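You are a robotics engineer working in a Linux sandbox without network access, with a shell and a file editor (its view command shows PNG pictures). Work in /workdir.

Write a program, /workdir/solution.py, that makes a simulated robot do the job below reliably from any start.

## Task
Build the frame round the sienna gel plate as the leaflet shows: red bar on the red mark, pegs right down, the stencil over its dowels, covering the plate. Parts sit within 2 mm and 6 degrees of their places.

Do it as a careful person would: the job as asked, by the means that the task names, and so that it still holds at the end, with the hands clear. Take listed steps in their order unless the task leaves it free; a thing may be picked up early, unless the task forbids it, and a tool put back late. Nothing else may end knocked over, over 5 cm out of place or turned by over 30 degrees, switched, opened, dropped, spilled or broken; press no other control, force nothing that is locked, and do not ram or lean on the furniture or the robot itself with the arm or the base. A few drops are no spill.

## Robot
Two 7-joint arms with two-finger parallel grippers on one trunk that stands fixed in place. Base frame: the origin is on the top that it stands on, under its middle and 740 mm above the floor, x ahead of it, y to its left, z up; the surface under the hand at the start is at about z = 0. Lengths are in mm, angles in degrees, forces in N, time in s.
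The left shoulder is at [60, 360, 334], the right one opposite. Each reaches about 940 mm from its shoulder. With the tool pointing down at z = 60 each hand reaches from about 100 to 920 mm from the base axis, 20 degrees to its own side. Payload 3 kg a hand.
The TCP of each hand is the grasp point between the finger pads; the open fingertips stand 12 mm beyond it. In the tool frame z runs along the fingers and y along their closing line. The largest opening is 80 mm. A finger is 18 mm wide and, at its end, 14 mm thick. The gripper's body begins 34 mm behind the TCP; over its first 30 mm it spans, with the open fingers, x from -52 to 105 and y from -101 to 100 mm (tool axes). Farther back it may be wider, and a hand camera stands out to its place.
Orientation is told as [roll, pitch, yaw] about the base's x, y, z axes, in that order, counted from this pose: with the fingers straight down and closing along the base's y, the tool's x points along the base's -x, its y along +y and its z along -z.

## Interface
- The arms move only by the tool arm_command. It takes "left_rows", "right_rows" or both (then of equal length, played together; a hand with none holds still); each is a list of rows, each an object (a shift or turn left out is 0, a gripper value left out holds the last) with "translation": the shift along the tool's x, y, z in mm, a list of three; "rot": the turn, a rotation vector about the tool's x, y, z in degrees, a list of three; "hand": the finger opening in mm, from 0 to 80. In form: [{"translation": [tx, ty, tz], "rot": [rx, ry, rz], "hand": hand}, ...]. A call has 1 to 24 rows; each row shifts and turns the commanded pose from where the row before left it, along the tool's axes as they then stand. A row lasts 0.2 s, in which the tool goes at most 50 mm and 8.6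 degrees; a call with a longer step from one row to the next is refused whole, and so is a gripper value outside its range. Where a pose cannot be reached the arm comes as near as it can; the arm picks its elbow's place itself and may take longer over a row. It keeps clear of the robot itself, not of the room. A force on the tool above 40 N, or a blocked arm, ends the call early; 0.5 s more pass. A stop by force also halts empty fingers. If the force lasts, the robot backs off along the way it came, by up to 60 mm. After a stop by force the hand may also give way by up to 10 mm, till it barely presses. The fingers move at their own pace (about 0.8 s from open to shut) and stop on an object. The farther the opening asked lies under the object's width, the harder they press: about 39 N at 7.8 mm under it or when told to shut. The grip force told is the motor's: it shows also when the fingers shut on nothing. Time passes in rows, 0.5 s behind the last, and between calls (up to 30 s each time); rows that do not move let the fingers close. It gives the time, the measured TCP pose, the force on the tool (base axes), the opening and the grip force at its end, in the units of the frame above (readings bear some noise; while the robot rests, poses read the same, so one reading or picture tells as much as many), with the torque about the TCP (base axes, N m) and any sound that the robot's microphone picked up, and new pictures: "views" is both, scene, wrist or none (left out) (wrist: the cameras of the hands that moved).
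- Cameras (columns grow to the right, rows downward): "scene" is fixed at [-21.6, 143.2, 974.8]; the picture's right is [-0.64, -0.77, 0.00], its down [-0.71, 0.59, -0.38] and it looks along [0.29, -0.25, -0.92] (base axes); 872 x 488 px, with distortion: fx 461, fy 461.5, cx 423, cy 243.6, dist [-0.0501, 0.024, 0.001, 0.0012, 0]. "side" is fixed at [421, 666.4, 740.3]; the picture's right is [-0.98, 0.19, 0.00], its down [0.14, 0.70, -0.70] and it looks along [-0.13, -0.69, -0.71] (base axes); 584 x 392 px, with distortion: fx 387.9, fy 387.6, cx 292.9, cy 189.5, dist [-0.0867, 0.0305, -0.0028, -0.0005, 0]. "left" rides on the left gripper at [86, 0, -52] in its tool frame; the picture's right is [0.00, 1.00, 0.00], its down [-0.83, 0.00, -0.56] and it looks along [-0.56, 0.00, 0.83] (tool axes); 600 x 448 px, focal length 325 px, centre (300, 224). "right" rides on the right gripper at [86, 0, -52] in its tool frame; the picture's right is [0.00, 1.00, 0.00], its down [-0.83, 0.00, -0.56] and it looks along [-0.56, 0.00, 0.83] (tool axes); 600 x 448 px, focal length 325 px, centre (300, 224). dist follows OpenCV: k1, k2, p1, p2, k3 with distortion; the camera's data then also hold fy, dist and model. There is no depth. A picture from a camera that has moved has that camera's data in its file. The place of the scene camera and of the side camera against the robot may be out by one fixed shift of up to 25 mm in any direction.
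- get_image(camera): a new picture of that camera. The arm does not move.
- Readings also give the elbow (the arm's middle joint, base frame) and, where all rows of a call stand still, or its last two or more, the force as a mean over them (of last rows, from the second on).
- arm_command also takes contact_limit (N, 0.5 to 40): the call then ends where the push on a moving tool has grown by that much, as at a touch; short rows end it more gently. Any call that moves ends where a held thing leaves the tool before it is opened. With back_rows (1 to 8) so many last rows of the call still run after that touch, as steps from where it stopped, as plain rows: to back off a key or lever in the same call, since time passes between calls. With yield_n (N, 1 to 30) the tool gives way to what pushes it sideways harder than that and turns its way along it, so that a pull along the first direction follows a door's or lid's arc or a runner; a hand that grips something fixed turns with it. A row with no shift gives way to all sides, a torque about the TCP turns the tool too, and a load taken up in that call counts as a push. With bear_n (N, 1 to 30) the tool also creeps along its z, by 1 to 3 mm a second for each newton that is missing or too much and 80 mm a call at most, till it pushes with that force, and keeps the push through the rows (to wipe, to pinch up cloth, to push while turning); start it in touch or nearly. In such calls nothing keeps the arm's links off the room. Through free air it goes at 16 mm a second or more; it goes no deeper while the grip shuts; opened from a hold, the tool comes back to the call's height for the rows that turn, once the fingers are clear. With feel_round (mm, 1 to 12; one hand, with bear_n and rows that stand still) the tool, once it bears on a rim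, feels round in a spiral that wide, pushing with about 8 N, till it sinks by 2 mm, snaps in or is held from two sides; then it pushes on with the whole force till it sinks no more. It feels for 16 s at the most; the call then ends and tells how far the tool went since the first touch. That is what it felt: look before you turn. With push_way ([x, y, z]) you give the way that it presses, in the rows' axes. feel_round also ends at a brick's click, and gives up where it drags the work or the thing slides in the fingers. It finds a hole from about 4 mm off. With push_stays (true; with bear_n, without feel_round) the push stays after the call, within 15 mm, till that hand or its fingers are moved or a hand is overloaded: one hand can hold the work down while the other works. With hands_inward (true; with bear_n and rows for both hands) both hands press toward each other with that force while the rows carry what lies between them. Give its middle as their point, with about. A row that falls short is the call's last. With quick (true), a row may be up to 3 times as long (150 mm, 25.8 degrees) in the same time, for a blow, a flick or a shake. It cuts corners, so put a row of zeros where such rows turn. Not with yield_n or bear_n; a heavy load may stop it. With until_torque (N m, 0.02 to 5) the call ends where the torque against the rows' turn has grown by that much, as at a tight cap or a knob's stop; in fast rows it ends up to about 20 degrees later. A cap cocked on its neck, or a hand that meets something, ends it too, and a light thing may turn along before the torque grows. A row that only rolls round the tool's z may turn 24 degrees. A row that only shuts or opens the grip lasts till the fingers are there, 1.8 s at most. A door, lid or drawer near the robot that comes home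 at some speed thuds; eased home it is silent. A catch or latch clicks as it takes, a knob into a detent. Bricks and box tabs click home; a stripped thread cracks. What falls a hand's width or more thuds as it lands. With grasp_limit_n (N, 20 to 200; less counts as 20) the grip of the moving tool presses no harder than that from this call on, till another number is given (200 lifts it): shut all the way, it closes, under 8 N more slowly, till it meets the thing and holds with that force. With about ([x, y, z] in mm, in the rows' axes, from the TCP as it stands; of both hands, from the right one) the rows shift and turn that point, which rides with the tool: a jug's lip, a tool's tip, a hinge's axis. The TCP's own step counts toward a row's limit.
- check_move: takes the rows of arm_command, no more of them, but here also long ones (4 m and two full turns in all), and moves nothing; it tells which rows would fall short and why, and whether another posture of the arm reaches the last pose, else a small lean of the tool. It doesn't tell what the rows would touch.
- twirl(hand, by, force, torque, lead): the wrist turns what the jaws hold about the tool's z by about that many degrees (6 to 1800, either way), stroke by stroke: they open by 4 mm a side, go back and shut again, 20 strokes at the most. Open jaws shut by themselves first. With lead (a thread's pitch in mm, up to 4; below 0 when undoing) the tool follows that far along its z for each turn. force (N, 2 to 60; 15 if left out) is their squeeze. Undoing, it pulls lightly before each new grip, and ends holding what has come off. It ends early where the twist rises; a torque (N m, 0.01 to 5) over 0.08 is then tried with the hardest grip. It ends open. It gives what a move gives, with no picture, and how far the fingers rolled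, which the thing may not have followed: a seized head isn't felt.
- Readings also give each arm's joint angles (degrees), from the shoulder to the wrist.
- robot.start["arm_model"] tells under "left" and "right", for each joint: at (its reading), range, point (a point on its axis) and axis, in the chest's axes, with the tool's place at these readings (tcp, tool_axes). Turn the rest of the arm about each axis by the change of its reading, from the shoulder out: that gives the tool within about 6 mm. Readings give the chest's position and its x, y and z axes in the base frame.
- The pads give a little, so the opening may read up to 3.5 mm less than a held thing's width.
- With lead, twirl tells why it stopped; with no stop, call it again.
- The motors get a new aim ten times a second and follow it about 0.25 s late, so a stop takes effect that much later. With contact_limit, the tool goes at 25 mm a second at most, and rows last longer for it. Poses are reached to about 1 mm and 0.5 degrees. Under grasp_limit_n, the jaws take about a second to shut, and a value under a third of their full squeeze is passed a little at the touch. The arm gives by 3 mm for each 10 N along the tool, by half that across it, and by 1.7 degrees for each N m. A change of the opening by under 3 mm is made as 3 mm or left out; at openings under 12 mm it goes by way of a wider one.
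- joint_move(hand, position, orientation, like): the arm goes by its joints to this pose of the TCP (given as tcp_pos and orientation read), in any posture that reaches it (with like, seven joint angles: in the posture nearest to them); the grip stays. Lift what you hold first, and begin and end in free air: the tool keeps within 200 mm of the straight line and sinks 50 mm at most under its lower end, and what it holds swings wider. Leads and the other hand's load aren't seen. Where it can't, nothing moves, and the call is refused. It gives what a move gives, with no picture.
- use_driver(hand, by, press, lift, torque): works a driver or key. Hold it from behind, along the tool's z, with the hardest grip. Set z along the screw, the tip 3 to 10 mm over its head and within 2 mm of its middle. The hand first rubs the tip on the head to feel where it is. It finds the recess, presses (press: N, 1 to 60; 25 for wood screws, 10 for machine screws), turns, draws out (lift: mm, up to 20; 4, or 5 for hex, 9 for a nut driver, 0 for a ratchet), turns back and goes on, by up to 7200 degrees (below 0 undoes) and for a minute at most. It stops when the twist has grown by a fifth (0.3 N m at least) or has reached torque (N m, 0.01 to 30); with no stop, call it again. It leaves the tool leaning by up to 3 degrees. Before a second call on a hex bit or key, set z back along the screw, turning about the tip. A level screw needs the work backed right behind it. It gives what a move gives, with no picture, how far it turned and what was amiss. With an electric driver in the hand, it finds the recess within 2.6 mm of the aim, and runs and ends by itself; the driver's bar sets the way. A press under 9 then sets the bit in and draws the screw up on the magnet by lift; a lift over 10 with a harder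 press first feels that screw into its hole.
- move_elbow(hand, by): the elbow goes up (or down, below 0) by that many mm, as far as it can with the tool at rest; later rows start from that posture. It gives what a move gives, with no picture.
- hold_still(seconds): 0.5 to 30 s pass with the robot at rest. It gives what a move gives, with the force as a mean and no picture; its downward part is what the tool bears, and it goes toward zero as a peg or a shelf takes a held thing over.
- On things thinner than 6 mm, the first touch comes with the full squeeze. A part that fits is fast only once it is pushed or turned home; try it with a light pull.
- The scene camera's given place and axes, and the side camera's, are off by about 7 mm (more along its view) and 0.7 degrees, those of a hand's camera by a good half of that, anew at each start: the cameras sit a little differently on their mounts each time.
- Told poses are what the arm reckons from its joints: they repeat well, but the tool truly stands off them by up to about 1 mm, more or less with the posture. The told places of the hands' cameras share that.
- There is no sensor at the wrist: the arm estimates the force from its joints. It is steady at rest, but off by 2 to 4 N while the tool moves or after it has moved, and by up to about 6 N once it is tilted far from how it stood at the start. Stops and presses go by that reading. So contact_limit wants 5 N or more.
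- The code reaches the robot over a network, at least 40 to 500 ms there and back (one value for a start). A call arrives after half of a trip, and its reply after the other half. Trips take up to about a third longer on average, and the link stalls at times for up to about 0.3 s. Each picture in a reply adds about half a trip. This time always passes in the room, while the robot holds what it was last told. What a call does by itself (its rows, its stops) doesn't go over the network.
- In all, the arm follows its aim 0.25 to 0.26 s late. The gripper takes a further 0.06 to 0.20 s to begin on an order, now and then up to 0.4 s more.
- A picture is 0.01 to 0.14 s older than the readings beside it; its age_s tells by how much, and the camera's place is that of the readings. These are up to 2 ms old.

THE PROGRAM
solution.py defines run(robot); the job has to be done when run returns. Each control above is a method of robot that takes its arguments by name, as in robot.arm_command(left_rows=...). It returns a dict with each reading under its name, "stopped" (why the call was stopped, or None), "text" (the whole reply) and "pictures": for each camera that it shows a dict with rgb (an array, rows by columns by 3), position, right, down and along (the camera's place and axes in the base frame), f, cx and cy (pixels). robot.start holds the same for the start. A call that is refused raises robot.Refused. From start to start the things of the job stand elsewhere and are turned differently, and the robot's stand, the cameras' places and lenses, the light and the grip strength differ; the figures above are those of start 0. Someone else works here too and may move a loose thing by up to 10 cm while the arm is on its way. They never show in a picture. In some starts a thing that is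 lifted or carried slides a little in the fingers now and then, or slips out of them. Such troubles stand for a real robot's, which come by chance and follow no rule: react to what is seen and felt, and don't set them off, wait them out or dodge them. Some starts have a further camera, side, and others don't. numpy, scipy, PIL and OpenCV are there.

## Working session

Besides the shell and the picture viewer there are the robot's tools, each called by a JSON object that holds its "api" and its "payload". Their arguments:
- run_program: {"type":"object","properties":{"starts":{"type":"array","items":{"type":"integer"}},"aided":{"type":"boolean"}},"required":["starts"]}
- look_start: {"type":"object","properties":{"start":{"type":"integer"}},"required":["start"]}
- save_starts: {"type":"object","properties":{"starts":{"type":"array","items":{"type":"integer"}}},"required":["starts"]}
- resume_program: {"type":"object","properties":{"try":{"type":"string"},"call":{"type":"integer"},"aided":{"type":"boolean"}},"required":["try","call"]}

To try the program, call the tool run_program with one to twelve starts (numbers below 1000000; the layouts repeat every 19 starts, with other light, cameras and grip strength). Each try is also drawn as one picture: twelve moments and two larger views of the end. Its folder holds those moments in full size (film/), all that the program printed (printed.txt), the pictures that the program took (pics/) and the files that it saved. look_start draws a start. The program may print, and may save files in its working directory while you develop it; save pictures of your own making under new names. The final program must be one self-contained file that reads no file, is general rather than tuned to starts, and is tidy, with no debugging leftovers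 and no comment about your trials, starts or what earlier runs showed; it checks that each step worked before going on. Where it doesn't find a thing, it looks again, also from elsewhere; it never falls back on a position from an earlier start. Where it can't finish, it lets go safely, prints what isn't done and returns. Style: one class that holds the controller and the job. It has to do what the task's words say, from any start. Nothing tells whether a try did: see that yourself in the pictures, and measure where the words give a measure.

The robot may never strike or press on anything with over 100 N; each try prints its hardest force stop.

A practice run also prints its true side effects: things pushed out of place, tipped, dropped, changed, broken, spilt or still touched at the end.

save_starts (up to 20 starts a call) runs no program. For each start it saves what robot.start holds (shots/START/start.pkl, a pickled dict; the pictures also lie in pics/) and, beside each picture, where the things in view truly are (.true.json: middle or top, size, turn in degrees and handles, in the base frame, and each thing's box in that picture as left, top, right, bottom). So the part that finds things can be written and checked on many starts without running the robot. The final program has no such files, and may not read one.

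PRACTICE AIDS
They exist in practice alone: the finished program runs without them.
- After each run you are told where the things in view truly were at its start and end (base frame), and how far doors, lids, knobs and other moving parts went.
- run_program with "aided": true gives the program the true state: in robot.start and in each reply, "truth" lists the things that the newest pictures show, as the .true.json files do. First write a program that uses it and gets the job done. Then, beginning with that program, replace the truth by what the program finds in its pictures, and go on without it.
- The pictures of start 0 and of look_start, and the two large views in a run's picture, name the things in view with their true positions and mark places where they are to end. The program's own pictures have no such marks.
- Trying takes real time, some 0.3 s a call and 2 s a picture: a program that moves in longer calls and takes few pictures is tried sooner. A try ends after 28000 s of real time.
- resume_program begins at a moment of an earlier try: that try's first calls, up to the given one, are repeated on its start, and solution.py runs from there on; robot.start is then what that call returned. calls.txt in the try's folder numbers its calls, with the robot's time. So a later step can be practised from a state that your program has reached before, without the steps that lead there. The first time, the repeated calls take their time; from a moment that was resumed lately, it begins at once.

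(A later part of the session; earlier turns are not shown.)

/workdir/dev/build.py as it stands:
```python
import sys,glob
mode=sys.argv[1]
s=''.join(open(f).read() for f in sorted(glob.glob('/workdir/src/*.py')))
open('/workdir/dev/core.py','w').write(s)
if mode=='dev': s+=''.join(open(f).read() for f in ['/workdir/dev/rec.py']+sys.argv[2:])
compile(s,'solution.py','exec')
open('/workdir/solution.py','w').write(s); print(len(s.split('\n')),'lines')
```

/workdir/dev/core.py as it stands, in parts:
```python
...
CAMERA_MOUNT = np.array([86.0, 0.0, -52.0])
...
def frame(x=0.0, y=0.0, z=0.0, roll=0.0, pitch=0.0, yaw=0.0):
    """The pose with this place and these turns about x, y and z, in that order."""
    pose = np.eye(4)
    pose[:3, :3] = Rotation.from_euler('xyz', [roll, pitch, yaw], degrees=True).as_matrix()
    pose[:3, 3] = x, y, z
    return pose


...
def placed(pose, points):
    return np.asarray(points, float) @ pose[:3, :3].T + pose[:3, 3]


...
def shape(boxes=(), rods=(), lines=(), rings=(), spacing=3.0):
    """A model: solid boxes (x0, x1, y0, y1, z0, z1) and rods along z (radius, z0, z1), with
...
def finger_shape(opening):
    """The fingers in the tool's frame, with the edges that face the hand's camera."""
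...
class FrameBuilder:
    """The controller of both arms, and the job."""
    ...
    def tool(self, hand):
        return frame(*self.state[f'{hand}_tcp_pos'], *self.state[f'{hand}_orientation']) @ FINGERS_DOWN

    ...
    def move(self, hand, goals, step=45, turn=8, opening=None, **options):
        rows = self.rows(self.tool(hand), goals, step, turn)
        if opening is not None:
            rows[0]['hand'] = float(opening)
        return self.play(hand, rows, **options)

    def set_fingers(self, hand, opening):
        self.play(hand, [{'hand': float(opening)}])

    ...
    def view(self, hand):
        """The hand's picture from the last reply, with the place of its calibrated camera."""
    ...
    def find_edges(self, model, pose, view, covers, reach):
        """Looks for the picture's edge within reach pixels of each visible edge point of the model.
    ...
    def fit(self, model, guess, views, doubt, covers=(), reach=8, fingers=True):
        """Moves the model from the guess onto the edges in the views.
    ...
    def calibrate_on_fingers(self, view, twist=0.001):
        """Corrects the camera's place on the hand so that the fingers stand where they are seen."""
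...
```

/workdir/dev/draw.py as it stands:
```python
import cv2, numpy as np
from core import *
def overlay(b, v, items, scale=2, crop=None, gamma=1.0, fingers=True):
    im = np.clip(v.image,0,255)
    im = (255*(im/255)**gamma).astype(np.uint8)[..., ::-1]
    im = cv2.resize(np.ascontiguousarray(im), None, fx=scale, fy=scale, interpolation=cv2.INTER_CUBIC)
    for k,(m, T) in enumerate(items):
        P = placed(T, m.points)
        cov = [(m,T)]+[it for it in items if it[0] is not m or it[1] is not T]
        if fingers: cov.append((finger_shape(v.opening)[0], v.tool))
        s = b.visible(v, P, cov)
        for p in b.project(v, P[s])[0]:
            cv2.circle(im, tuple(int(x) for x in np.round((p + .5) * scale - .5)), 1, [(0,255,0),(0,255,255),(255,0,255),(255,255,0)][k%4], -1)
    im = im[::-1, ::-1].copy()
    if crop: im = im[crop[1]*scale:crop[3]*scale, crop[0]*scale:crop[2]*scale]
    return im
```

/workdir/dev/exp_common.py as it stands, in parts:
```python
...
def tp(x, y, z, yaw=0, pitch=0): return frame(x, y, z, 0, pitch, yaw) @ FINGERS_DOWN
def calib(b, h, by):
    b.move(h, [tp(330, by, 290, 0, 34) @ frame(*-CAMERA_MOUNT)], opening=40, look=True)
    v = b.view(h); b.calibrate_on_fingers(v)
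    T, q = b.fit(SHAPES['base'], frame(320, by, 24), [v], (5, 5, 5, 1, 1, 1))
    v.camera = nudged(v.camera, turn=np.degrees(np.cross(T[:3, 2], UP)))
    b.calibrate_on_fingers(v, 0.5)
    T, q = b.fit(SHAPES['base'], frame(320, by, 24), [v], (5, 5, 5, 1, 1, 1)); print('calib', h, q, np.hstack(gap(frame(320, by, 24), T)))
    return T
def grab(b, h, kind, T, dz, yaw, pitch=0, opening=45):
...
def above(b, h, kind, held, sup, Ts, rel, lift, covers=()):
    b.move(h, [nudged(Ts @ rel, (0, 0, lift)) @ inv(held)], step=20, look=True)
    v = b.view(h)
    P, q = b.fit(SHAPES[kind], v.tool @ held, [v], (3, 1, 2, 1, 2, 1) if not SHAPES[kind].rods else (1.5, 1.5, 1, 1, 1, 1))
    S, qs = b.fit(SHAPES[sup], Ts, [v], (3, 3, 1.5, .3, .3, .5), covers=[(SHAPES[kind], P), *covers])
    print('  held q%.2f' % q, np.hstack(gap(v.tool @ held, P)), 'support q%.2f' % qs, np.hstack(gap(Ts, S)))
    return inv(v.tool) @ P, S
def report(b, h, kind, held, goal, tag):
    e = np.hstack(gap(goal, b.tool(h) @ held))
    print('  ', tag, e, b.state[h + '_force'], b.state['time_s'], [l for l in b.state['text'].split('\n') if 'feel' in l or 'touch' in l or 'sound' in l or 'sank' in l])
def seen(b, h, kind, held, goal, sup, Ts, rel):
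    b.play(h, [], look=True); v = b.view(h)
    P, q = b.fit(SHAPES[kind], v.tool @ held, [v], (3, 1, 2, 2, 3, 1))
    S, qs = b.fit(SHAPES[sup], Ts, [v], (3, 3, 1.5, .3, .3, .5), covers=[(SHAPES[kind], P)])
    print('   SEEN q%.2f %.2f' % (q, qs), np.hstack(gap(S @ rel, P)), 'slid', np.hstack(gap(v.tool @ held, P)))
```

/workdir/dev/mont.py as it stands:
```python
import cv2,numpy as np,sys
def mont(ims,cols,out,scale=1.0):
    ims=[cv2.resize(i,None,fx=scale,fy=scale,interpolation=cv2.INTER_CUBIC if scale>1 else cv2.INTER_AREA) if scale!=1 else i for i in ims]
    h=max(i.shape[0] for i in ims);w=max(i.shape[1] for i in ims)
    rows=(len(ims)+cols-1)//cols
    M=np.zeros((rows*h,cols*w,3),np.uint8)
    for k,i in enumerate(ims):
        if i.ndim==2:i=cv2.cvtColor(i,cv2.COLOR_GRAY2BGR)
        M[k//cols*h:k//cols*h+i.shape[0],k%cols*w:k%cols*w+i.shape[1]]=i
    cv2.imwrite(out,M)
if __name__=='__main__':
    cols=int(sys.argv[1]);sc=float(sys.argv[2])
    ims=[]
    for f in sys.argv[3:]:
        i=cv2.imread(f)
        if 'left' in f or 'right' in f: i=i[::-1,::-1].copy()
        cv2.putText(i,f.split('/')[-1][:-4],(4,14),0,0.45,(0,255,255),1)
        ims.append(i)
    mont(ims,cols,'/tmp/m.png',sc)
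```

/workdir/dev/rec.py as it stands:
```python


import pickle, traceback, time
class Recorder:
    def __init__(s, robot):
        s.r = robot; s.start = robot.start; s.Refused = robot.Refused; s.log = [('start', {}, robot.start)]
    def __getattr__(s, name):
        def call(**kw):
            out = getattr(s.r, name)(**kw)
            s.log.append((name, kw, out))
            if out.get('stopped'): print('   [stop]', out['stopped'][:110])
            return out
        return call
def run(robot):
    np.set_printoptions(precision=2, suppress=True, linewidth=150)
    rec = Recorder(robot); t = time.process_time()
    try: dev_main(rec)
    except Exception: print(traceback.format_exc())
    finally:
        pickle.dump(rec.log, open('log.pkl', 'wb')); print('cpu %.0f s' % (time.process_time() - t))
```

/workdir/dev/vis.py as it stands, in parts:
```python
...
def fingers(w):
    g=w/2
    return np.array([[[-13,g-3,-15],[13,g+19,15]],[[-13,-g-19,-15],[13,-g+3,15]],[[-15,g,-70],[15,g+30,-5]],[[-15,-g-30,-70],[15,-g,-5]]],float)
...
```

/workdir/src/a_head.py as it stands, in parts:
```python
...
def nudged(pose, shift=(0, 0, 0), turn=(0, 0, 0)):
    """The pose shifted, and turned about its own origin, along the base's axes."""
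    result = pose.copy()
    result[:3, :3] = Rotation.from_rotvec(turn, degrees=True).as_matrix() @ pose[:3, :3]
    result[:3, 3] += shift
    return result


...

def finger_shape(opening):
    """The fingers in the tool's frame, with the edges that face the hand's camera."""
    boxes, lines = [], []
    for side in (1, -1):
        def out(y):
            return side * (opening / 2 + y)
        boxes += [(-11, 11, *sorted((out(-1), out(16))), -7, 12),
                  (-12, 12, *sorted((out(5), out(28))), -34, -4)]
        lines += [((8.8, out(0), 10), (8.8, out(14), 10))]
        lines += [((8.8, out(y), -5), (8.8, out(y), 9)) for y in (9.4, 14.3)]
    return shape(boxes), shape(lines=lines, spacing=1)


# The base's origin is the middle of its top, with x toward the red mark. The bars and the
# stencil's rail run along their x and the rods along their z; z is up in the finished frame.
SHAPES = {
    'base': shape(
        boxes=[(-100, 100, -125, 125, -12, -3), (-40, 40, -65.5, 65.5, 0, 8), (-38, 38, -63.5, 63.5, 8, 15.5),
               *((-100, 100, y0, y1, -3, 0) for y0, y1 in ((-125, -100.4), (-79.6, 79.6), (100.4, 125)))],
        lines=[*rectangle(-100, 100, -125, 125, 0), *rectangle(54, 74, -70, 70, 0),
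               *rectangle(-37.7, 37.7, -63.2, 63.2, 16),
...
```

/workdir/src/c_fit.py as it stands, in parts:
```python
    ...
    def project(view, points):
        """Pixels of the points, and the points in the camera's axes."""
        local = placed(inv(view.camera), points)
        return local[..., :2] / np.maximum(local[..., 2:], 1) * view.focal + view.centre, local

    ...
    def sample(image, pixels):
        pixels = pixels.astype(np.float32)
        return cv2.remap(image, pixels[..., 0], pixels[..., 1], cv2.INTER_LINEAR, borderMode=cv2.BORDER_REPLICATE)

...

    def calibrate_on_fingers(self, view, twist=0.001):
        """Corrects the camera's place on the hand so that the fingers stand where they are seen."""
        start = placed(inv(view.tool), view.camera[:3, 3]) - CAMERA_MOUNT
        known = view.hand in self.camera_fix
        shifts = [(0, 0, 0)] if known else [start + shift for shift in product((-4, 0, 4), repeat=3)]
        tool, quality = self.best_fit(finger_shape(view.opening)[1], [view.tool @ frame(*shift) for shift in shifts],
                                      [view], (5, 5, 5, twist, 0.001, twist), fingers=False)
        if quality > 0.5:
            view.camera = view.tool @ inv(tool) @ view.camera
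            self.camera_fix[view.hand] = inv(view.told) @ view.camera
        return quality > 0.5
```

View /tmp/m.png

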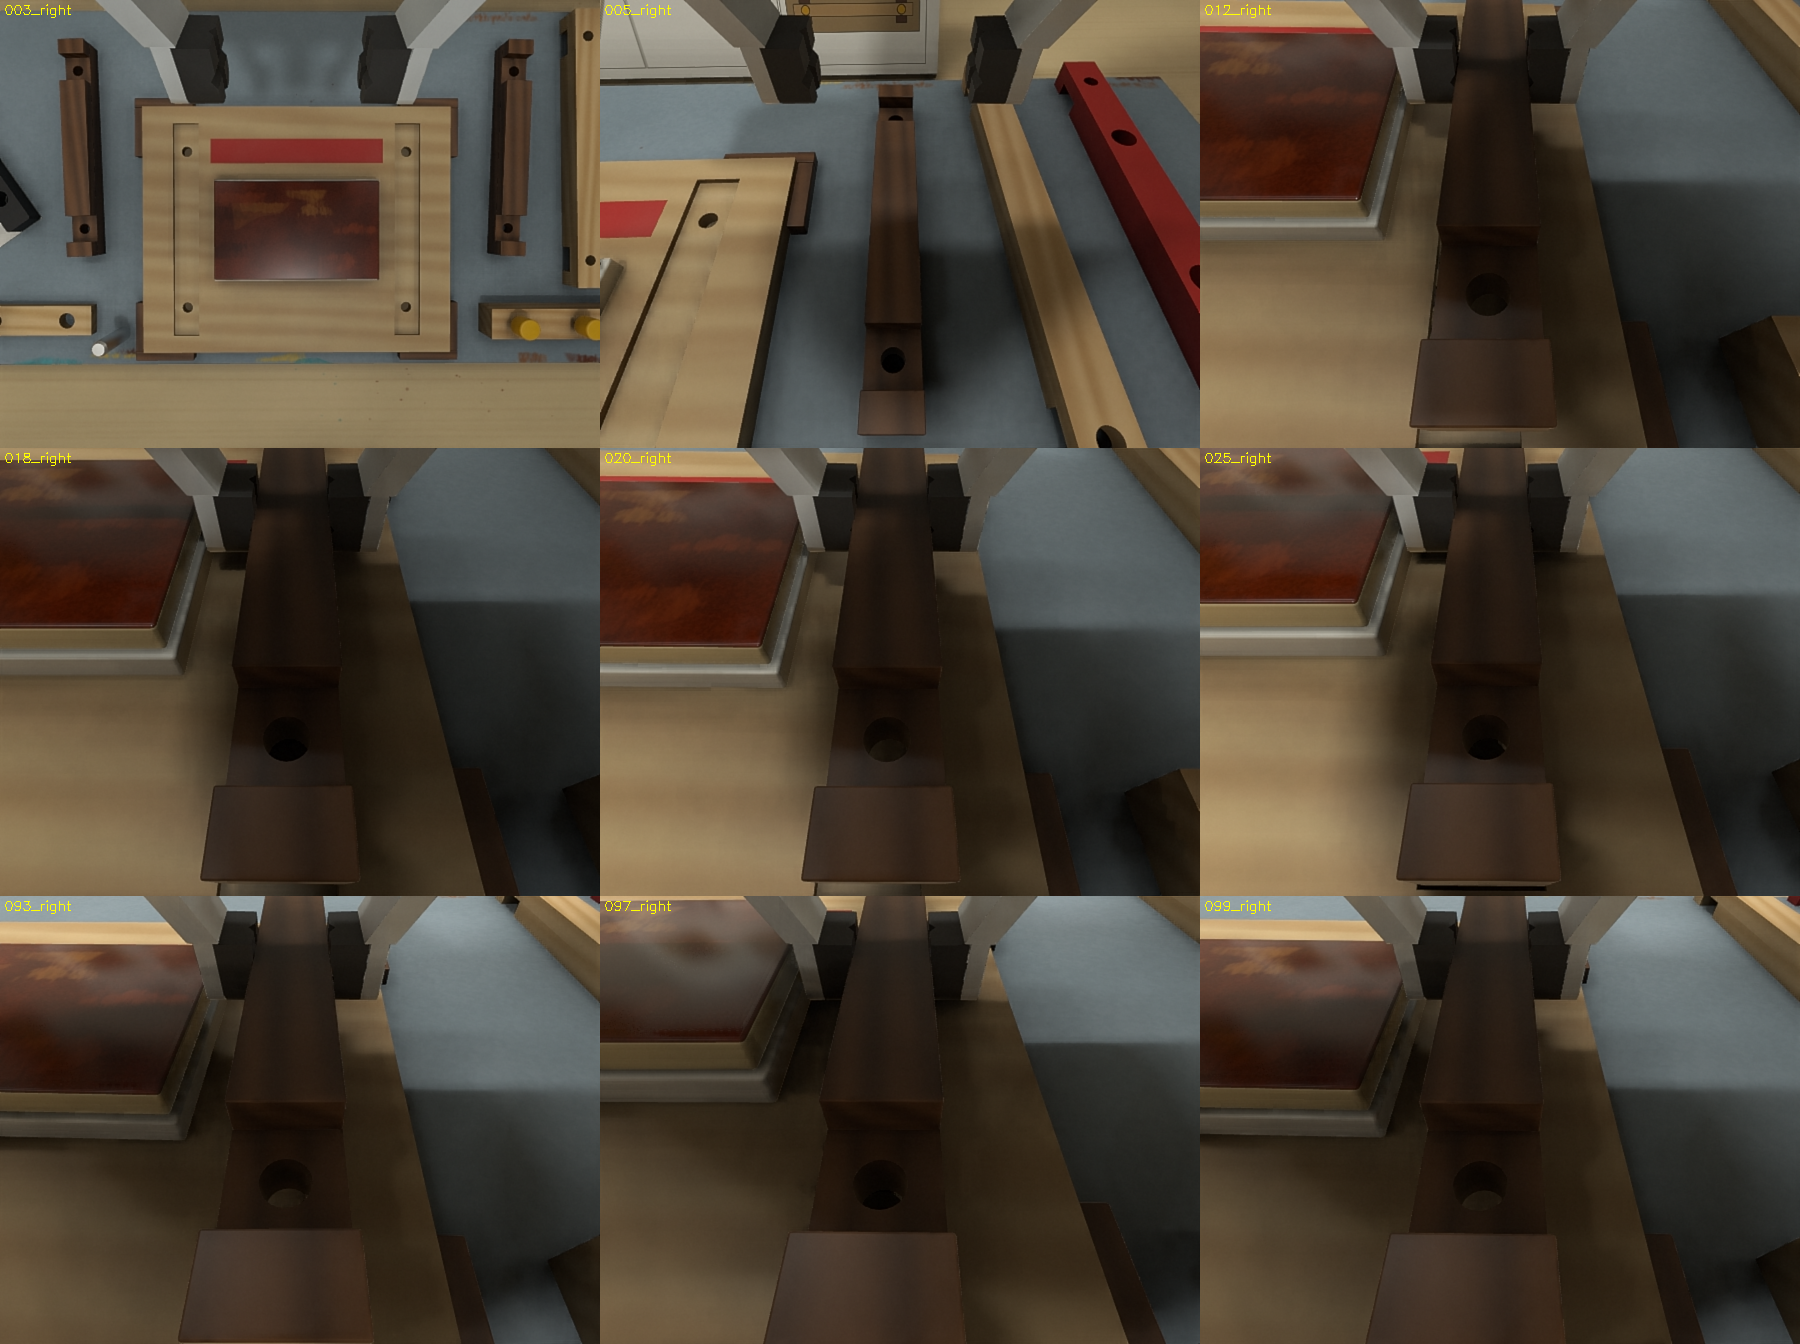

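```bash
cd /workdir && cat > /tmp/a.py <<'E'
import sys; sys.path.insert(0,'dev')
from core import *
from draw import overlay
from mont import mont
import pickle
np.set_printoptions(precision=2,suppress=True,linewidth=150)
L=pickle.load(open('runs/010_start0/log.pkl','rb'))
class R: start=L[0][2]
b=FrameBuilder(R)
b.state=L[3][2]; v=b.view('right')
start = placed(inv(v.tool), v.camera[:3, 3]) - CAMERA_MOUNT
for s in product((-4,0,4),repeat=3):
    T,q=b.fit(finger_shape(v.opening)[1], v.tool@frame(*(start+s)),[v],(5,5,5,.001,.001,.001),fingers=False)
    print(s,'%.2f'%q,placed(inv(T),v.camera[:3,3]))
ims=[]
b.calibrate_on_fingers(v)
ims=[overlay(b,v,[(finger_shape(v.opening)[1],v.tool)],4,(100,0,500,130),fingers=False,gamma=.7)]
b.camera_fix={}
b.state=L[4][2]; v=b.view('right');b.calibrate_on_fingers(v);b.state=L[3][2]; v=b.view('right')
ims+=[overlay(b,v,[(finger_shape(v.opening)[1],v.tool)],4,(100,0,500,130),fingers=False,gamma=.7)]
mont(ims,1,'/tmp/m.png')
E
python /tmp/a.py
```

```text
(-4, -4, -4) 0.50 [ 88.21   2.92 -46.7 ]
(-4, -4, 0) 0.36 [ 88.24   2.92 -53.4 ]
(-4, -4, 4) 0.36 [ 88.25   2.92 -53.41]
(-4, 0, -4) 0.56 [ 94.31   0.51 -51.13]
(-4, 0, 0) 0.32 [ 94.93   0.27 -58.71]
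(-4, 0, 4) 0.32 [ 91.13  -1.03 -55.65]
(-4, 4, -4) 0.62 [ 94.5   -4.76 -51.22]
(-4, 4, 0) 0.38 [ 94.6   -4.74 -58.38]
(-4, 4, 4) 0.38 [ 94.62  -4.74 -58.4 ]
(0, -4, -4) 0.56 [ 88.2    2.92 -47.67]
(0, -4, 0) 0.36 [ 88.23   2.92 -53.4 ]
(0, -4, 4) 0.30 [ 84.85   5.25 -56.48]
(0, 0, -4) 0.58 [ 82.61   0.64 -43.61]
(0, 0, 0) 0.43 [ 82.69   0.65 -48.94]
(0, 0, 4) 0.25 [ 83.02   0.47 -54.9 ]
(0, 4, -4) 0.67 [ 82.61  -4.25 -43.57]
(0, 4, 0) 0.47 [ 82.33  -4.09 -48.63]
(0, 4, 4) 0.29 [ 85.42  -3.18 -57.02]
(4, -4, -4) 0.31 [ 81.62   5.53 -48.12]
(4, -4, 0) 0.25 [ 83.42   4.85 -55.23]
(4, -4, 4) 0.24 [ 82.69   5.14 -54.6 ]
(4, 0, -4) 0.44 [ 82.68   0.65 -48.93]
(4, 0, 0) 0.42 [ 82.68   0.65 -49.85]
(4, 0, 4) 0.29 [ 80.69  -0.43 -52.87]
(4, 4, -4) 0.47 [ 82.32  -4.09 -48.62]
(4, 4, 0) 0.24 [ 82.69  -4.22 -54.65]
(4, 4, 4) 0.23 [ 82.61  -4.23 -54.58]
```

View /tmp/m.png

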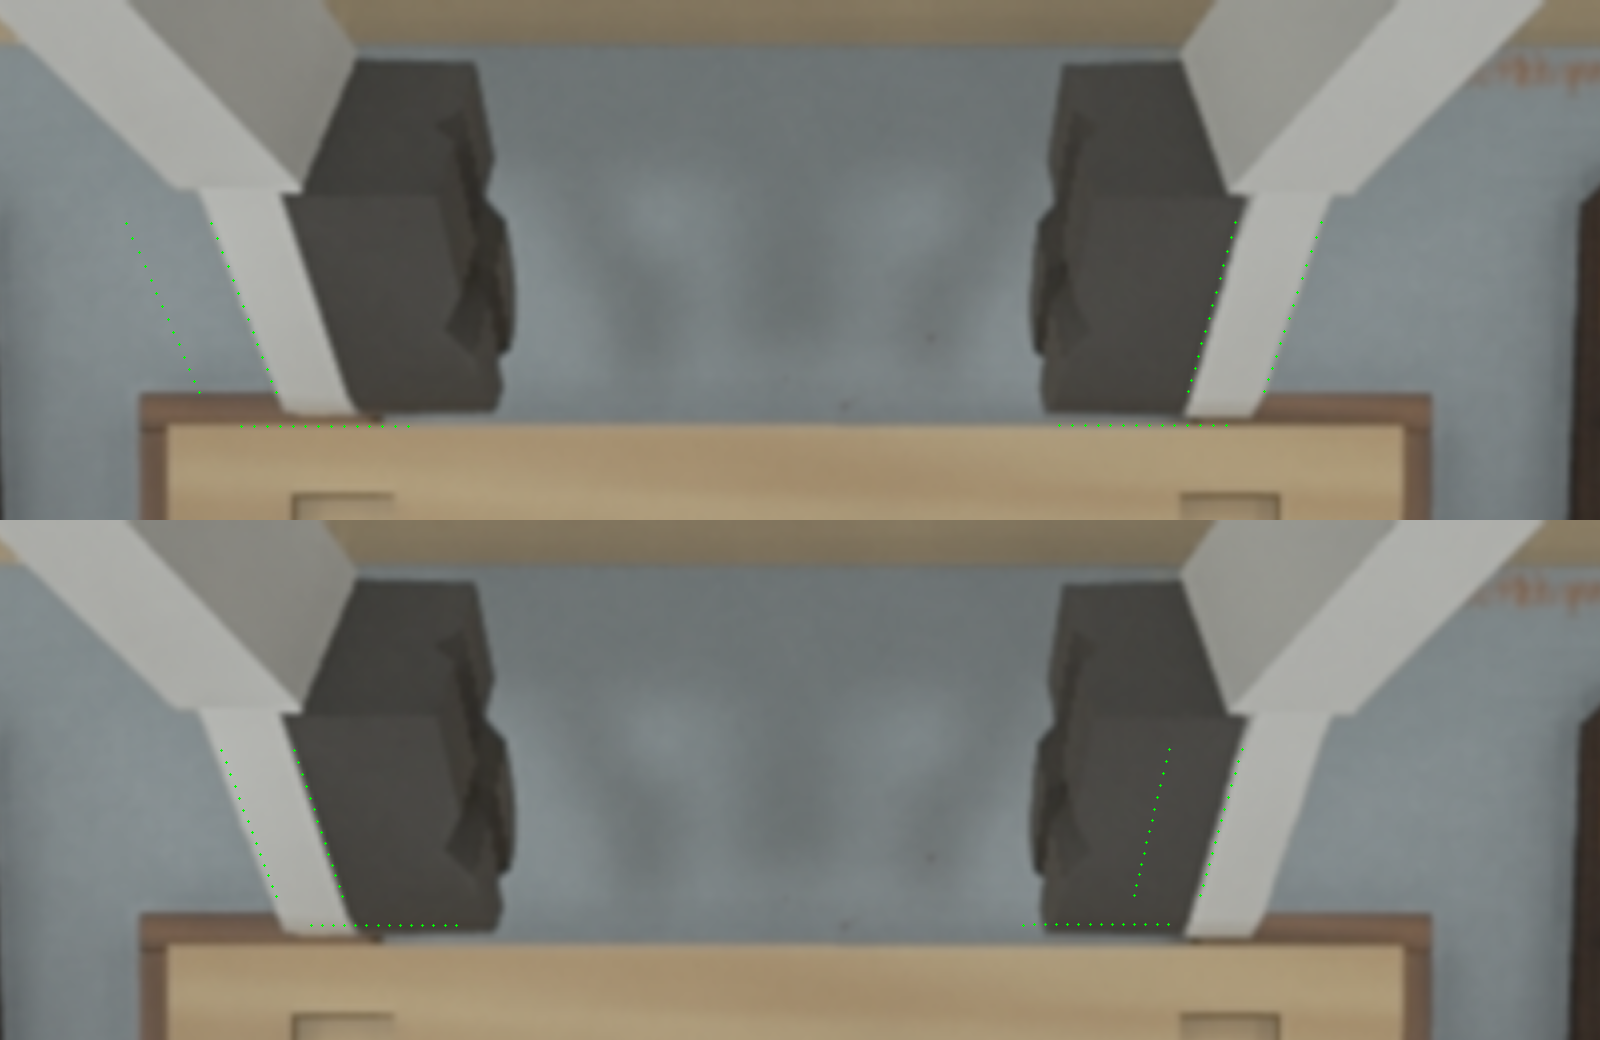

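```bash
cd /workdir && cat > /tmp/a.py <<'E'
import sys; sys.path.insert(0,'dev')
from core import *
from draw import overlay
from mont import mont
import pickle
np.set_printoptions(precision=2,suppress=True,linewidth=150)
L=pickle.load(open('runs/010_start0/log.pkl','rb'))
L9=pickle.load(open('runs/009_start0/log.pkl','rb'))
class R: start=L[0][2]
b=FrameBuilder(R)
for r in (L[3][2],L9[3][2],L9[4][2],L[4][2]):
    b.state=r; v=b.view('right')
    start = placed(inv(v.tool), v.camera[:3, 3]) - [88.3,-2,-46.8]
    T,q=b.fit(finger_shape(v.opening)[1], v.tool@frame(*start),[v],(1,1,1,.5,.001,.5),fingers=False,reach=3)
    print(q,placed(inv(T),v.camera[:3,3]))
    best=[]
    for y in np.arange(7,10,.2):
      for z in np.arange(-10,-6,.2):
        m=shape(lines=[((7,s*(v.opening/2+y),z),(-7,s*(v.opening/2+y),z)) for s in (1,-1)],spacing=1)
        e=b.find_edges(m,T,v,[],3)
        best.append((np.abs(e[:,0]).mean(),y,z))
    print(np.array(sorted(best)[:6]).round(2).tolist())
E
python /tmp/a.py
```

```text
0.9109554641420338 [ 88.27  -2.23 -46.83]
[[0.12, 7.6, -6.4], [0.15, 7.4, -6.6], [0.21, 7.2, -7.0], [0.27, 7.0, -7.2], [0.34, 7.2, -6.8], [0.35, 7.8, -6.2]]
0.8869905730081616 [ 88.29  -2.29 -46.72]
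[[0.12, 7.2, -6.4], [0.13, 7.0, -6.6], [0.2, 7.4, -6.2], [0.46, 7.6, -6.2], [0.57, 7.4, -6.4], [0.68, 7.2, -6.6]]
0.8280809962634024 [ 88.37  -2.21 -46.77]
[[0.11, 7.6, -6.2], [0.15, 7.4, -6.4], [0.27, 7.0, -7.0], [0.29, 7.2, -6.8], [0.36, 7.2, -6.6], [0.46, 7.4, -6.6]]
0.8452076427630588 [ 88.38  -2.17 -46.68]
[[0.13, 7.4, -6.4], [0.15, 7.6, -6.2], [0.23, 7.0, -7.0], [0.28, 7.2, -6.6], [0.38, 7.2, -6.8], [0.47, 7.0, -6.8]]
```

```bash
cd /workdir && python - <<'E'
s=open('src/a_head.py').read()
a=s.index('def finger_shape'); z=s.index("# The base's origin")
s=s[:a]+'''def finger_shape(opening):
    """The fingers in the tool's frame. Their edges are where the dark pads meet the white fingers."""
    boxes, lines = [], []
    for side in (1, -1):
        def out(y):
            return side * (opening / 2 + y)
        boxes += [(-11, 11, *sorted((out(-1), out(16))), -7, 12),
                  (-12, 12, *sorted((out(5), out(28))), -34, -4)]
        lines += [((8.8, out(9.4), -6), (8.8, out(9.4), 9)), ((8, out(7.4), -6.4), (-8, out(7.4), -6.4))]
    return shape(boxes), shape(lines=lines, spacing=1)


'''+s[z:]
open('src/a_head.py','w').write(s)
s=open('src/c_fit.py').read()
a=s.index('    def calibrate_on_fingers')
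s=s[:a]+'''    def calibrate_on_fingers(self, view, twist=0.001):
        """Corrects the camera's place on the hand so that the fingers stand where they are seen."""
        edges = finger_shape(view.opening)[1]
        shifts = np.array(list(product(np.arange(-8, 8.1, 0.7), repeat=3)))
        shifts += placed(inv(view.tool), view.camera[:3, 3]) - CAMERA_MOUNT
        light = np.log(view.image.mean(2) + 8)
        outer, inner = (self.sample(light, self.project(view, placed(view.tool, points + shifts[:, None]))[0])
                        for points in (edges.points + np.sign(edges.points) * [0, step, 0] for step in (0.6, -0.6)))
        shift = shifts[np.clip(outer - inner, -0.4, 0.4).mean(1).argmax()]
        tool, quality = self.fit(edges, view.tool @ frame(*shift), [view], (2, 2, 2, twist, 0.001, twist),
                                 reach=3, fingers=False)
        if quality > 0.5:
            view.camera = view.tool @ inv(tool) @ view.camera
            self.camera_fix[view.hand] = inv(view.told) @ view.camera
        return quality
'''
open('src/c_fit.py','w').write(s)
E
python dev/build.py dev dev/exp_common.py dev/exp2.py
cat > /tmp/a.py <<'E'
import sys,glob; sys.path.insert(0,'dev')
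from core import *
import pickle,time
np.set_printoptions(precision=2,suppress=True,linewidth=150)
def t(r,h):
    class R: start=r
    b=FrameBuilder(R); v=b.view(h); q=b.calibrate_on_fingers(v)
    return '%.2f %s'%(q,placed(inv(v.tool),v.camera[:3,3])-CAMERA_MOUNT)
for f in sorted(glob.glob('shots/*/start.pkl')):
    r=pickle.load(open(f,'rb')); print(f,t(r,'left'),t(r,'right'))
for f in ('runs/010_start0/log.pkl','runs/009_start0/log.pkl'):
  for n,k,r in pickle.load(open(f,'rb'))[:20]:
    if 'right' in r.get('pictures',{}): print(r['right_grip_width'],t(r,'right'))
for n,r in pickle.load(open('runs/008_start16/log.pkl','rb')):
    for h in r['pictures']: print(h,r[h+'_grip_width'],t(r,h))
E
time python /tmp/a.py
```

```text
394 lines
shots/0/start.pkl 0.82 [2.39 3.56 2.55] 0.90 [ 2.37 -1.99  5.05]
shots/1/start.pkl 0.84 [0.42 3.74 1.34] 0.70 [-1.49 -0.33  4.  ]
shots/10/start.pkl 0.81 [-3.49  2.54  4.19] 0.91 [ 0.98 -0.13 -4.87]
shots/11/start.pkl 0.85 [-5.81 -1.61  0.73] 0.76 [ 0.6   4.77 -0.03]
shots/12/start.pkl 0.67 [1.43 1.61 3.93] 0.90 [-4.61 -0.1   2.77]
shots/13/start.pkl 0.69 [-0.97 -1.31  2.69] 0.80 [3.78 0.93 0.05]
shots/14/start.pkl 0.90 [-1.3   1.19  4.73] 0.69 [0.52 2.27 4.08]
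shots/15/start.pkl 0.88 [ 0.39  2.54 -6.11] 0.88 [-0.01 -2.99 -4.76]
shots/16/start.pkl 0.88 [ 3.26  1.57 -5.29] 0.86 [ 2.44 -1.32  4.08]
shots/17/start.pkl 0.88 [ 0.07 -1.27 -4.15] 0.90 [-3.43  3.33  0.3 ]
shots/18/start.pkl 0.86 [-0.18  5.45  3.31] 0.69 [ 2.21 -2.31 -1.24]
shots/19/start.pkl 0.66 [ 5.61 -6.59  0.55] 0.87 [ 3.81  3.51 -0.77]
shots/2/start.pkl 0.84 [-0.43  3.72  0.47] 0.90 [ 5.74  2.85 -7.59]
shots/20/start.pkl 0.46 [-0.2  1.1  1.2] 0.81 [ 0.73 -5.06 -2.2 ]
shots/26/start.pkl 0.89 [-2.54 -1.35  2.83] 0.90 [ 6.45 -1.3  -2.48]
shots/3/start.pkl 0.83 [ 7.22 -3.73 -7.68] 0.69 [-0.34 -0.27 -1.96]
shots/38/start.pkl 0.70 [-1.11  0.05  4.23] 0.92 [ 1.47 -0.48 -4.91]
shots/4/start.pkl 0.67 [-1.58  2.36  1.36] 0.80 [-1.19  3.32 -3.05]
shots/45/start.pkl 0.78 [-1.54 -1.85 -2.56] 0.82 [ 4.72 -4.25  1.5 ]
shots/5/start.pkl 0.89 [-3.66 -0.28  1.5 ] 0.82 [0.13 1.42 4.97]
shots/6/start.pkl 0.70 [-2.64  4.44  5.1 ] 0.91 [-1.79 -4.16  1.89]
shots/7/start.pkl 0.91 [-0.6  -1.26  2.69] 0.69 [ 4.18 -2.61 -1.53]
shots/8/start.pkl 0.69 [-2.1  -0.7   2.67] 0.69 [-4.93  0.12  3.14]
shots/9/start.pkl 0.90 [ 7.23  0.13 -3.56] 0.87 [ 0.7  -0.42  3.76]
80.1 0.90 [ 2.37 -1.99  5.05]
40.0 0.92 [ 2.26 -1.99  5.43]
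45.1 0.89 [ 2.43 -1.99  5.35]
19.1 0.77 [ 1.63 -1.92  6.06]
19.1 0.81 [ 1.68 -1.86  6.08]
19.1 0.81 [ 1.74 -1.98  6.06]
19.4 0.85 [ 2.29 -1.85  5.83]
80.1 0.90 [ 2.37 -1.99  5.05]
80.1 0.92 [ 2.37 -1.98  5.14]
45.1 0.89 [ 2.38 -2.07  5.28]
20.0 0.77 [ 1.93 -1.9   5.99]
20.0 0.83 [ 2.01 -1.95  6.01]
20.0 0.82 [ 2.01 -1.98  6.  ]
20.0 0.80 [ 2.06 -1.91  6.04]
left 79.9 0.89 [ 3.17  1.59 -5.3 ]
left 79.9 0.91 [ 3.06  1.68 -5.41]
left 79.9 0.88 [ 3.15  1.67 -5.29]
left 79.9 0.91 [ 3.22  1.81 -5.17]
left 79.9 0.89 [ 3.16  1.72 -5.27]
left 79.9 0.90 [ 3.19  1.8  -5.18]
left 79.9 0.83 [ 3.27  1.51 -5.21]
left 79.9 0.87 [ 3.11  1.63 -5.34]
left 39.8 0.92 [ 3.1   1.67 -4.9 ]
left 19.8 0.87 [ 2.93  1.63 -4.27]
left 0.0 0.82 [ 12.64   1.81 -10.02]
left 80.1 0.88 [ 3.2   1.65 -5.39]
right 80.1 0.91 [ 2.41 -1.37  4.12]
right 80.1 0.84 [ 2.33 -1.28  4.  ]
right 80.1 0.88 [ 2.33 -1.36  4.1 ]
right 80.1 0.92 [ 2.39 -1.31  4.11]
right 80.1 0.92 [ 2.44 -1.2   4.29]
right 80.1 0.91 [ 2.48 -1.23  4.24]
right 80.1 0.88 [ 2.44 -1.33  4.09]
right 80.1 0.92 [ 2.37 -1.31  4.09]
right 40.0 0.89 [ 2.33 -1.34  4.49]
right 20.0 0.87 [ 2.3  -1.33  4.97]
right 0.0 0.78 [11.88 -1.46  0.48]
right 80.1 0.92 [ 2.38 -1.31  4.11]
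real	0m9.312s
user	0m8.461s
sys	0m1.276s
```

```bash
cd /workdir && sed -i 's/np.arange(-8, 8.1, 0.7)/np.arange(-12, 12.1, 0.8)/' src/c_fit.py && sed -i 's/opening=40, look=True/opening=80, look=True/' dev/exp_common.py && python dev/build.py dev dev/exp_common.py dev/exp2.py && python /tmp/a.py | head -24 | awk '{print}' | head -5
```

```text
394 lines
shots/0/start.pkl 0.82 [2.39 3.56 2.55] 0.90 [ 2.37 -1.99  5.05]
shots/1/start.pkl 0.84 [0.41 3.74 1.34] 0.70 [-1.5  -0.32  4.  ]
shots/10/start.pkl 0.81 [-3.49  2.54  4.19] 0.91 [ 0.98 -0.13 -4.87]
shots/11/start.pkl 0.85 [-5.82 -1.6   0.73] 0.76 [ 0.59  4.77 -0.04]
shots/12/start.pkl 0.70 [0.94 1.29 4.19] 0.90 [-4.61 -0.09  2.77]
```

{"api": "run_program", "payload": {"starts": [0], "aided": true}}

```text
start 0: the program ran to its end; ended at 175 s after 80 calls; force stops 1, the hardest at 46 N; side effects: none; picture: runs/011_start0/film.png
truly, at the start (base frame, mm): dark side bar middle [385.0, 183.0, 22.0], turned -88.0 degrees; dark side bar middle [385.0, -167.0, 22.0], turned -92.0 degrees; pale front bar middle [385.0, -227.0, 20.0], turned 1.0 degrees; red back bar middle [385.0, -287.0, 20.0], turned -1.0 degrees; yellow peg middle [245.0, -167.0, 30.0], turned -90.0 degrees; yellow peg middle [245.0, -217.0, 30.0], turned -90.0 degrees; yellow peg middle [245.0, -267.0, 30.0], turned -90.0 degrees; yellow peg middle [245.0, -317.0, 30.0], turned -90.0 degrees; register dowel middle [232.0, 155.0, 30.0], turned 81.0 degrees; register dowel middle [245.0, 258.0, 30.0], turned -90.0 degrees; framed pebble stencil middle [351.0, 309.0, 19.0], turned -145.0 degrees; frame leaflet middle [620.0, 8.0, 133.0], turned -90.0 degrees; frame project board middle [355.0, 8.0, 16.0], turned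 -90.0 degrees; gel plate base middle [320.0, 8.0, 26.0], turned -90.0 degrees; teal t-shirt middle [329.0, -496.0, 32.0], its own corners (two of the hem, then the upper outer ends) [[241.0, -504.0, 2.0], [314.0, -491.0, 1.0], [374.0, -594.0, 1.0], [270.0, -420.0, 1.0]], the middle of its top edge [416.0, -519.0, 2.0], 21% lying open
truly, at the end (base frame, mm): dark side bar middle [386.0, 183.0, 22.0], turned -88.0 degrees; dark side bar middle [321.0, -82.0, 31.0], turned -90.0 degrees; pale front bar middle [386.0, -227.0, 20.0], turned 1.0 degrees; red back bar middle [386.0, -287.0, 20.0], turned -1.0 degrees; yellow peg middle [246.0, -167.0, 30.0], turned -90.0 degrees; yellow peg middle [246.0, -217.0, 30.0], turned -90.0 degrees; yellow peg middle [246.0, -267.0, 30.0], turned -90.0 degrees; yellow peg middle [246.0, -317.0, 30.0], turned -90.0 degrees; register dowel middle [233.0, 155.0, 30.0], turned 81.0 degrees; register dowel middle [246.0, 258.0, 30.0], turned -90.0 degrees; framed pebble stencil middle [352.0, 309.0, 19.0], turned -145.0 degrees; gel plate base middle [321.0, 8.0, 26.0], turned -90.0 degrees; frame project board middle [356.0, 8.0, 16.0], turned -90.0 degrees; spotted cloth middle [332.0, 521.0, 15.0], its own corners [[468.0, 591.0, 1.0], [253.0, 601.0, 1.0], [205.0, 443.0, 1.0], [448.0, 453.0, 2.0]], 38% lying open; frame leaflet middle [620.0, 8.0, 133.0], turned -90.0 degrees; teal t-shirt middle [329.0, -496.0, 32.0], its own corners (two of the hem, then the upper outer ends) [[241.0, -504.0, 2.0], [314.0, -491.0, 1.0], [374.0, -594.0, 1.0], [270.0, -420.0, 1.0]], the middle of its top edge [416.0, -519.0, 2.0], 21% lying open
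0.02] [-0.3, -1.9, 3.3] 93.4 []
   SEEN q0.51 0.87 [-0.34  0.11  0.58  0.22  0.49 -0.24] slid [-0.54 -0.29 -0.16  0.04  0.39 -0.13]
  held q0.54 [-0.5  -0.26 -0.19  0.03  0.49 -0.16] support q0.86 [ 0.34 -0.07 -0.09 -0.09 -0.06  0.02]
7 off [ 0.68 -0.33  0.07]
   tilt [-0.2  -0.31  0.14  0.25  0.43 -0.05] [-1.6, -1.1, 3.9] 104.3 []
   SEEN q0.54 0.82 [-0.19 -0.   -0.7   0.48  1.2  -0.21] slid [ 0.13  0.07 -0.48  0.16  0.65  0.02]
  held q0.55 [-0.01 -0.09 -0.06  0.1  -0.24 -0.16] support q0.80 [ 0.42 -0.61 -0.69  0.13 -0.18  0.1 ]
8 off [ 0.45  0.05 -0.15]
   tilt [-0.41  0.05  0.97  0.32  0.18 -0.41] [-3.8, -2.3, 6.5] 115.5 []
   SEEN q0.54 0.80 [-0.04 -0.05  0.23  0.23  0.03 -0.46] slid [-0.08  0.19  0.31 -0.14  0.01 -0.04]
  held q0.53 [-0.01 -0.09  0.27  0.08  0.08 -0.08] support q0.81 [ 0.25 -0.05  0.08  0.03  0.03 -0.04]
9 off [-0.46 -0.23  0.04]
   [stop] stopped in row 16 (right hand): the force on the tool passed its limit at 46 N (the readings are from after th
   tilt [-0.64  0.1   2.84  5.26  0.73  0.13] [-0.5, -4.1, -3.3] 124.9 []
   SEEN q0.49 0.94 [-0.44 -0.36  1.08  5.53  0.87 -0.  ] slid [-0.85  0.24 -0.81  0.08  0.49 -0.01]
  held q0.50 [-0.65  0.4  -0.42 -0.06  0.3  -0.1 ] support q0.88 [-0.78  1.12  0.54 -0.12  0.18  0.07]
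10 off [-0.5  -0.1  -0.03]
   tilt [ 0.19 -0.23  0.27  0.43  0.36 -0.31] [2.2, 0.0, 0.8] 135.8 []
   SEEN q0.47 0.82 [ 0.21  0.15 -0.08  0.18  0.51 -0.04] slid [-0.31  0.09  0.26 -0.21  0.33  0.27]
  held q0.50 [-0.38 -0.2  -0.24 -0.09  0.48  0.37] support q0.89 [-0.02 -0.39  0.17 -0.02  0.08 -0.07]
11 off [0.27 0.11 0.07]
   tilt [ 0.1   0.09 -0.38  0.47  0.06  0.13] [-0.4, -2.3, 4.6] 147.0 []
   SEEN q0.49 0.89 [0.22 0.15 0.03 0.19 0.31 0.07] slid [-0.21  0.06  0.83 -0.23  0.62 -0.08]
  held q0.53 [-0.06  0.06  0.65  0.08  0.21 -0.25] support q0.90 [-0.09  0.22 -0.1   0.02  0.02 -0.01]
12 off [-0.33 -0.06  0.16]
   tilt [ 0.83 -0.61  0.5   0.03 -0.06 -0.01] [-0.2, -1.5, 5.7] 158.1 []
   SEEN q0.46 0.90 [ 0.34 -0.29 -0.    0.25  0.33 -0.09] slid [-0.59 -0.09 -0.03  0.18  0.54 -0.13]
  held q0.48 [-0.29 -0.02 -0.05  0.03  0.59 -0.04] support q0.90 [ 0.22 -0.31  0.23  0.01  0.01 -0.  ]
13 off [ 0. -0.  0.]
   tilt [ 0.57 -0.08  0.02  0.16  0.32 -0.24] [-1.4, -2.6, 8.4] 169.3 []
   SEEN q0.43 0.91 [ 0.35 -0.13 -0.01  0.13  0.26 -0.13] slid [-0.35 -0.11  0.23 -0.08  0.08  0.16]
   open [ 0.47  0.05  0.32  0.26  0.33 -0.34] [-0.1, -0.5, -1.2] 172.3 []
after 0.6914200667039205 [-0.46  1.14  0.29  0.57  0.5  -0.22]
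cpu 2 s
```

```bash
cd /workdir && grep -v "held q" $(ls -d runs/* | tail -1)/printed.txt | cut -c1-220
```

```text
calib right 0.8815143247505575 [ 0.22 -0.11 -0.62  0.04 -0.01  0.01]
see side bar 0.86 [ 0.01  0.1   0.13 -0.03 -0.    0.14]
grip 19.1 38.9
0 off [ 0.06 -0.07  0.13]
   tilt [ 0.36 -0.52  0.14  0.13  0.09 -0.03] [4.2, -0.8, 2.5] 26.2 []
   SEEN q0.57 0.82 [-0.33 -0.15 -0.19  0.4   0.27 -0.19] slid [-0.35  0.18 -0.17  0.39  0.22  0.01]
1 off [ 0.05 -0.27  0.07]
   tilt [ 0.56  0.04 -0.29  0.41 -0.09  0.09] [-0.9, -3.1, 4.6] 37.3 []
   SEEN q0.53 0.90 [-0.3   0.22 -0.35  0.25  0.48  0.02] slid [-0.03  0.34  0.13 -0.16  0.6   0.13]
2 off [ 0.65  0.47 -0.14]
   tilt [ 0.95 -0.11 -0.38  0.58  0.11 -0.07] [-1.6, -0.9, 2.9] 48.3 []
   SEEN q0.54 0.92 [ 0.34 -0.1  -0.29  0.57  0.33 -0.1 ] slid [-0.2   0.01  0.28 -0.24  0.34  0.04]
3 off [-0.63 -0.31  0.01]
   tilt [ 0.07 -0.54  0.65  0.48 -0.14 -0.07] [-0.6, -4.3, 7.5] 59.8 []
   SEEN q0.55 0.84 [-0.41 -0.05  1.15  0.19  0.06 -0.34] slid [-0.05  0.25  0.2  -0.23  0.19 -0.1 ]
4 off [-1.16 -0.11 -0.25]
   tilt [-0.38 -0.24 -0.11  0.45  0.24 -0.5 ] [3.5, -3.9, 5.8] 70.9 []
   SEEN q0.56 0.93 [-0.33 -0.14 -0.2   0.32  0.17 -0.17] slid [-0.19  0.25  0.26 -0.19  0.09  0.33]
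5 off [-0.37 -0.27 -0.06]
   tilt [ 0.3   0.17  1.37  0.53  0.19 -0.37] [-0.4, 1.8, 9.5] 82.3 []
   SEEN q0.52 0.88 [-0.38  0.07  0.94  0.48  0.26 -0.28] slid [-0.38 -0.21  0.65 -0.05  0.24  0.07]
6 off [ 0.21  0.52 -0.03]
   tilt [ 0.4  -0.09  0.38  0.23  0.19  0.02] [-0.3, -1.9, 3.3] 93.4 []
   SEEN q0.51 0.87 [-0.34  0.11  0.58  0.22  0.49 -0.24] slid [-0.54 -0.29 -0.16  0.04  0.39 -0.13]
7 off [ 0.68 -0.33  0.07]
   tilt [-0.2  -0.31  0.14  0.25  0.43 -0.05] [-1.6, -1.1, 3.9] 104.3 []
   SEEN q0.54 0.82 [-0.19 -0.   -0.7   0.48  1.2  -0.21] slid [ 0.13  0.07 -0.48  0.16  0.65  0.02]
8 off [ 0.45  0.05 -0.15]
   tilt [-0.41  0.05  0.97  0.32  0.18 -0.41] [-3.8, -2.3, 6.5] 115.5 []
   SEEN q0.54 0.80 [-0.04 -0.05  0.23  0.23  0.03 -0.46] slid [-0.08  0.19  0.31 -0.14  0.01 -0.04]
9 off [-0.46 -0.23  0.04]
   [stop] stopped in row 16 (right hand): the force on the tool passed its limit at 46 N (the readings are from after th
   tilt [-0.64  0.1   2.84  5.26  0.73  0.13] [-0.5, -4.1, -3.3] 124.9 []
   SEEN q0.49 0.94 [-0.44 -0.36  1.08  5.53  0.87 -0.  ] slid [-0.85  0.24 -0.81  0.08  0.49 -0.01]
10 off [-0.5  -0.1  -0.03]
   tilt [ 0.19 -0.23  0.27  0.43  0.36 -0.31] [2.2, 0.0, 0.8] 135.8 []
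   SEEN q0.47 0.82 [ 0.21  0.15 -0.08  0.18  0.51 -0.04] slid [-0.31  0.09  0.26 -0.21  0.33  0.27]
11 off [0.27 0.11 0.07]
   tilt [ 0.1   0.09 -0.38  0.47  0.06  0.13] [-0.4, -2.3, 4.6] 147.0 []
   SEEN q0.49 0.89 [0.22 0.15 0.03 0.19 0.31 0.07] slid [-0.21  0.06  0.83 -0.23  0.62 -0.08]
12 off [-0.33 -0.06  0.16]
   tilt [ 0.83 -0.61  0.5   0.03 -0.06 -0.01] [-0.2, -1.5, 5.7] 158.1 []
   SEEN q0.46 0.90 [ 0.34 -0.29 -0.    0.25  0.33 -0.09] slid [-0.59 -0.09 -0.03  0.18  0.54 -0.13]
13 off [ 0. -0.  0.]
   tilt [ 0.57 -0.08  0.02  0.16  0.32 -0.24] [-1.4, -2.6, 8.4] 169.3 []
   SEEN q0.43 0.91 [ 0.35 -0.13 -0.01  0.13  0.26 -0.13] slid [-0.35 -0.11  0.23 -0.08  0.08  0.16]
   open [ 0.47  0.05  0.32  0.26  0.33 -0.34] [-0.1, -0.5, -1.2] 172.3 []
after 0.6914200667039205 [-0.46  1.14  0.29  0.57  0.5  -0.22]
cpu 2 s
```

```bash
cd /workdir && cat > dev/exp3.py <<'E'

def roll_in(b, h, held, goal, edge, depth, pitch=0, e=1, reach=86, pull=1):
    s = np.sign(edge[0]); c = np.array([e * reach, *edge])
    def at(dx, dy, dz, tp_, tr):
        return goal @ frame(*(c + [e * pull * dx, s * dy, depth + dz]), -s * 5 * tr, e * pitch * tp_) @ frame(*-c) @ inv(held)
    b.move(h, [at(-1.8, -1.5, 3, 1, 1)], step=5, turn=2)
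    path = [at(-1.8, -1.5, -3.5, 1, 1), at(2, -1.5, -3.5, 1, 1), at(1, -1.5, -3.5, 0, 1), at(-1.5, -1.5, -3.5, 0, 1), at(0, -1.5, -3.5, 0, 1),
            at(0, 1.8, -3.5, 0, 1), at(0, 1.5, -4.5, 0, 0), at(0, 0, -5, 0, 0), at(0, 0, -depth - 2, 0, 0)]
    b.move(h, path, step=1.1, turn=1)
def let_go(b, h, w=23.5):
    b.set_fingers(h, w); b.move(h, [nudged(b.tool(h), (0, 0, 60))], step=8)
def dev_main(robot):
    b = FrameBuilder(robot); h = 'right'; by = 8
    b.move('left', [tp(400, 540, 300, 30)]); b.move(h, [tp(430, -250, 300)])
    B = calib(b, h, by); rng = np.random.default_rng(0); cov = []
    for s, T in ((-1, frame(385, -167, 21.5, yaw=-2)), (1, frame(385, 183, 21.5, yaw=2))):
        held = grab(b, h, 'side bar', T, 14.5, 2 * s)
        rel = frame(0, 90 * s, 6.5)
        b.move(h, [nudged(B @ rel, (0, 0, 45)) @ inv(held)], step=25)
        for k in range(5):
            held, B = above(b, h, 'side bar', held, 'base', B, rel, 16)
            goal = B @ rel; off = rng.normal(size=3) * [.5, .5, .2] * (k < 4); print(k, 'off', off)
            roll_in(b, h, held, goal @ frame(*off[:2], 0, yaw=off[2]), (10 * s, -9.5), 3); report(b, h, 'side bar', held, goal, 'roll')
            if k < 4: b.move(h, [nudged(b.tool(h), (0, 0, 20))], step=5)
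        let_go(b, h); cov.append((SHAPES['side bar'], goal))
    for kind, s, T in (('red bar', 1, frame(385, -287, 20, yaw=-1)), ('pale bar', -1, frame(385, -227, 20, yaw=1))):
        b.move(h, [tp(385, -250, 110)])
        held = grab(b, h, kind, T, 13, -s)
        rel = frame(64 * s, 0, 8, yaw=90)
        b.move(h, [nudged(B @ rel, (0, 0, 55)) @ inv(held)], step=25)
        for k in range(9):
            held, B = above(b, h, kind, held, 'base', B, rel, 24, cov)
            goal = B @ rel; off = rng.normal(size=3) * [.5, .5, .2] * (k < 8); print(kind, k, 'off', off)
            roll_in(b, h, held, goal @ frame(*off[:2], 0, yaw=off[2]), (-10 * s, -4), 8, pitch=4 * (k % 2), reach=100, pull=-1); report(b, h, kind, held, goal, 'roll')
            if k < 8: b.move(h, [nudged(b.tool(h), (0, 0, 24))], step=3)
        let_go(b, h); cov.append((SHAPES[kind], goal))
    calib(b, h, by)
E
python dev/build.py dev dev/exp_common.py dev/exp3.py
```

```text
405 lines
```

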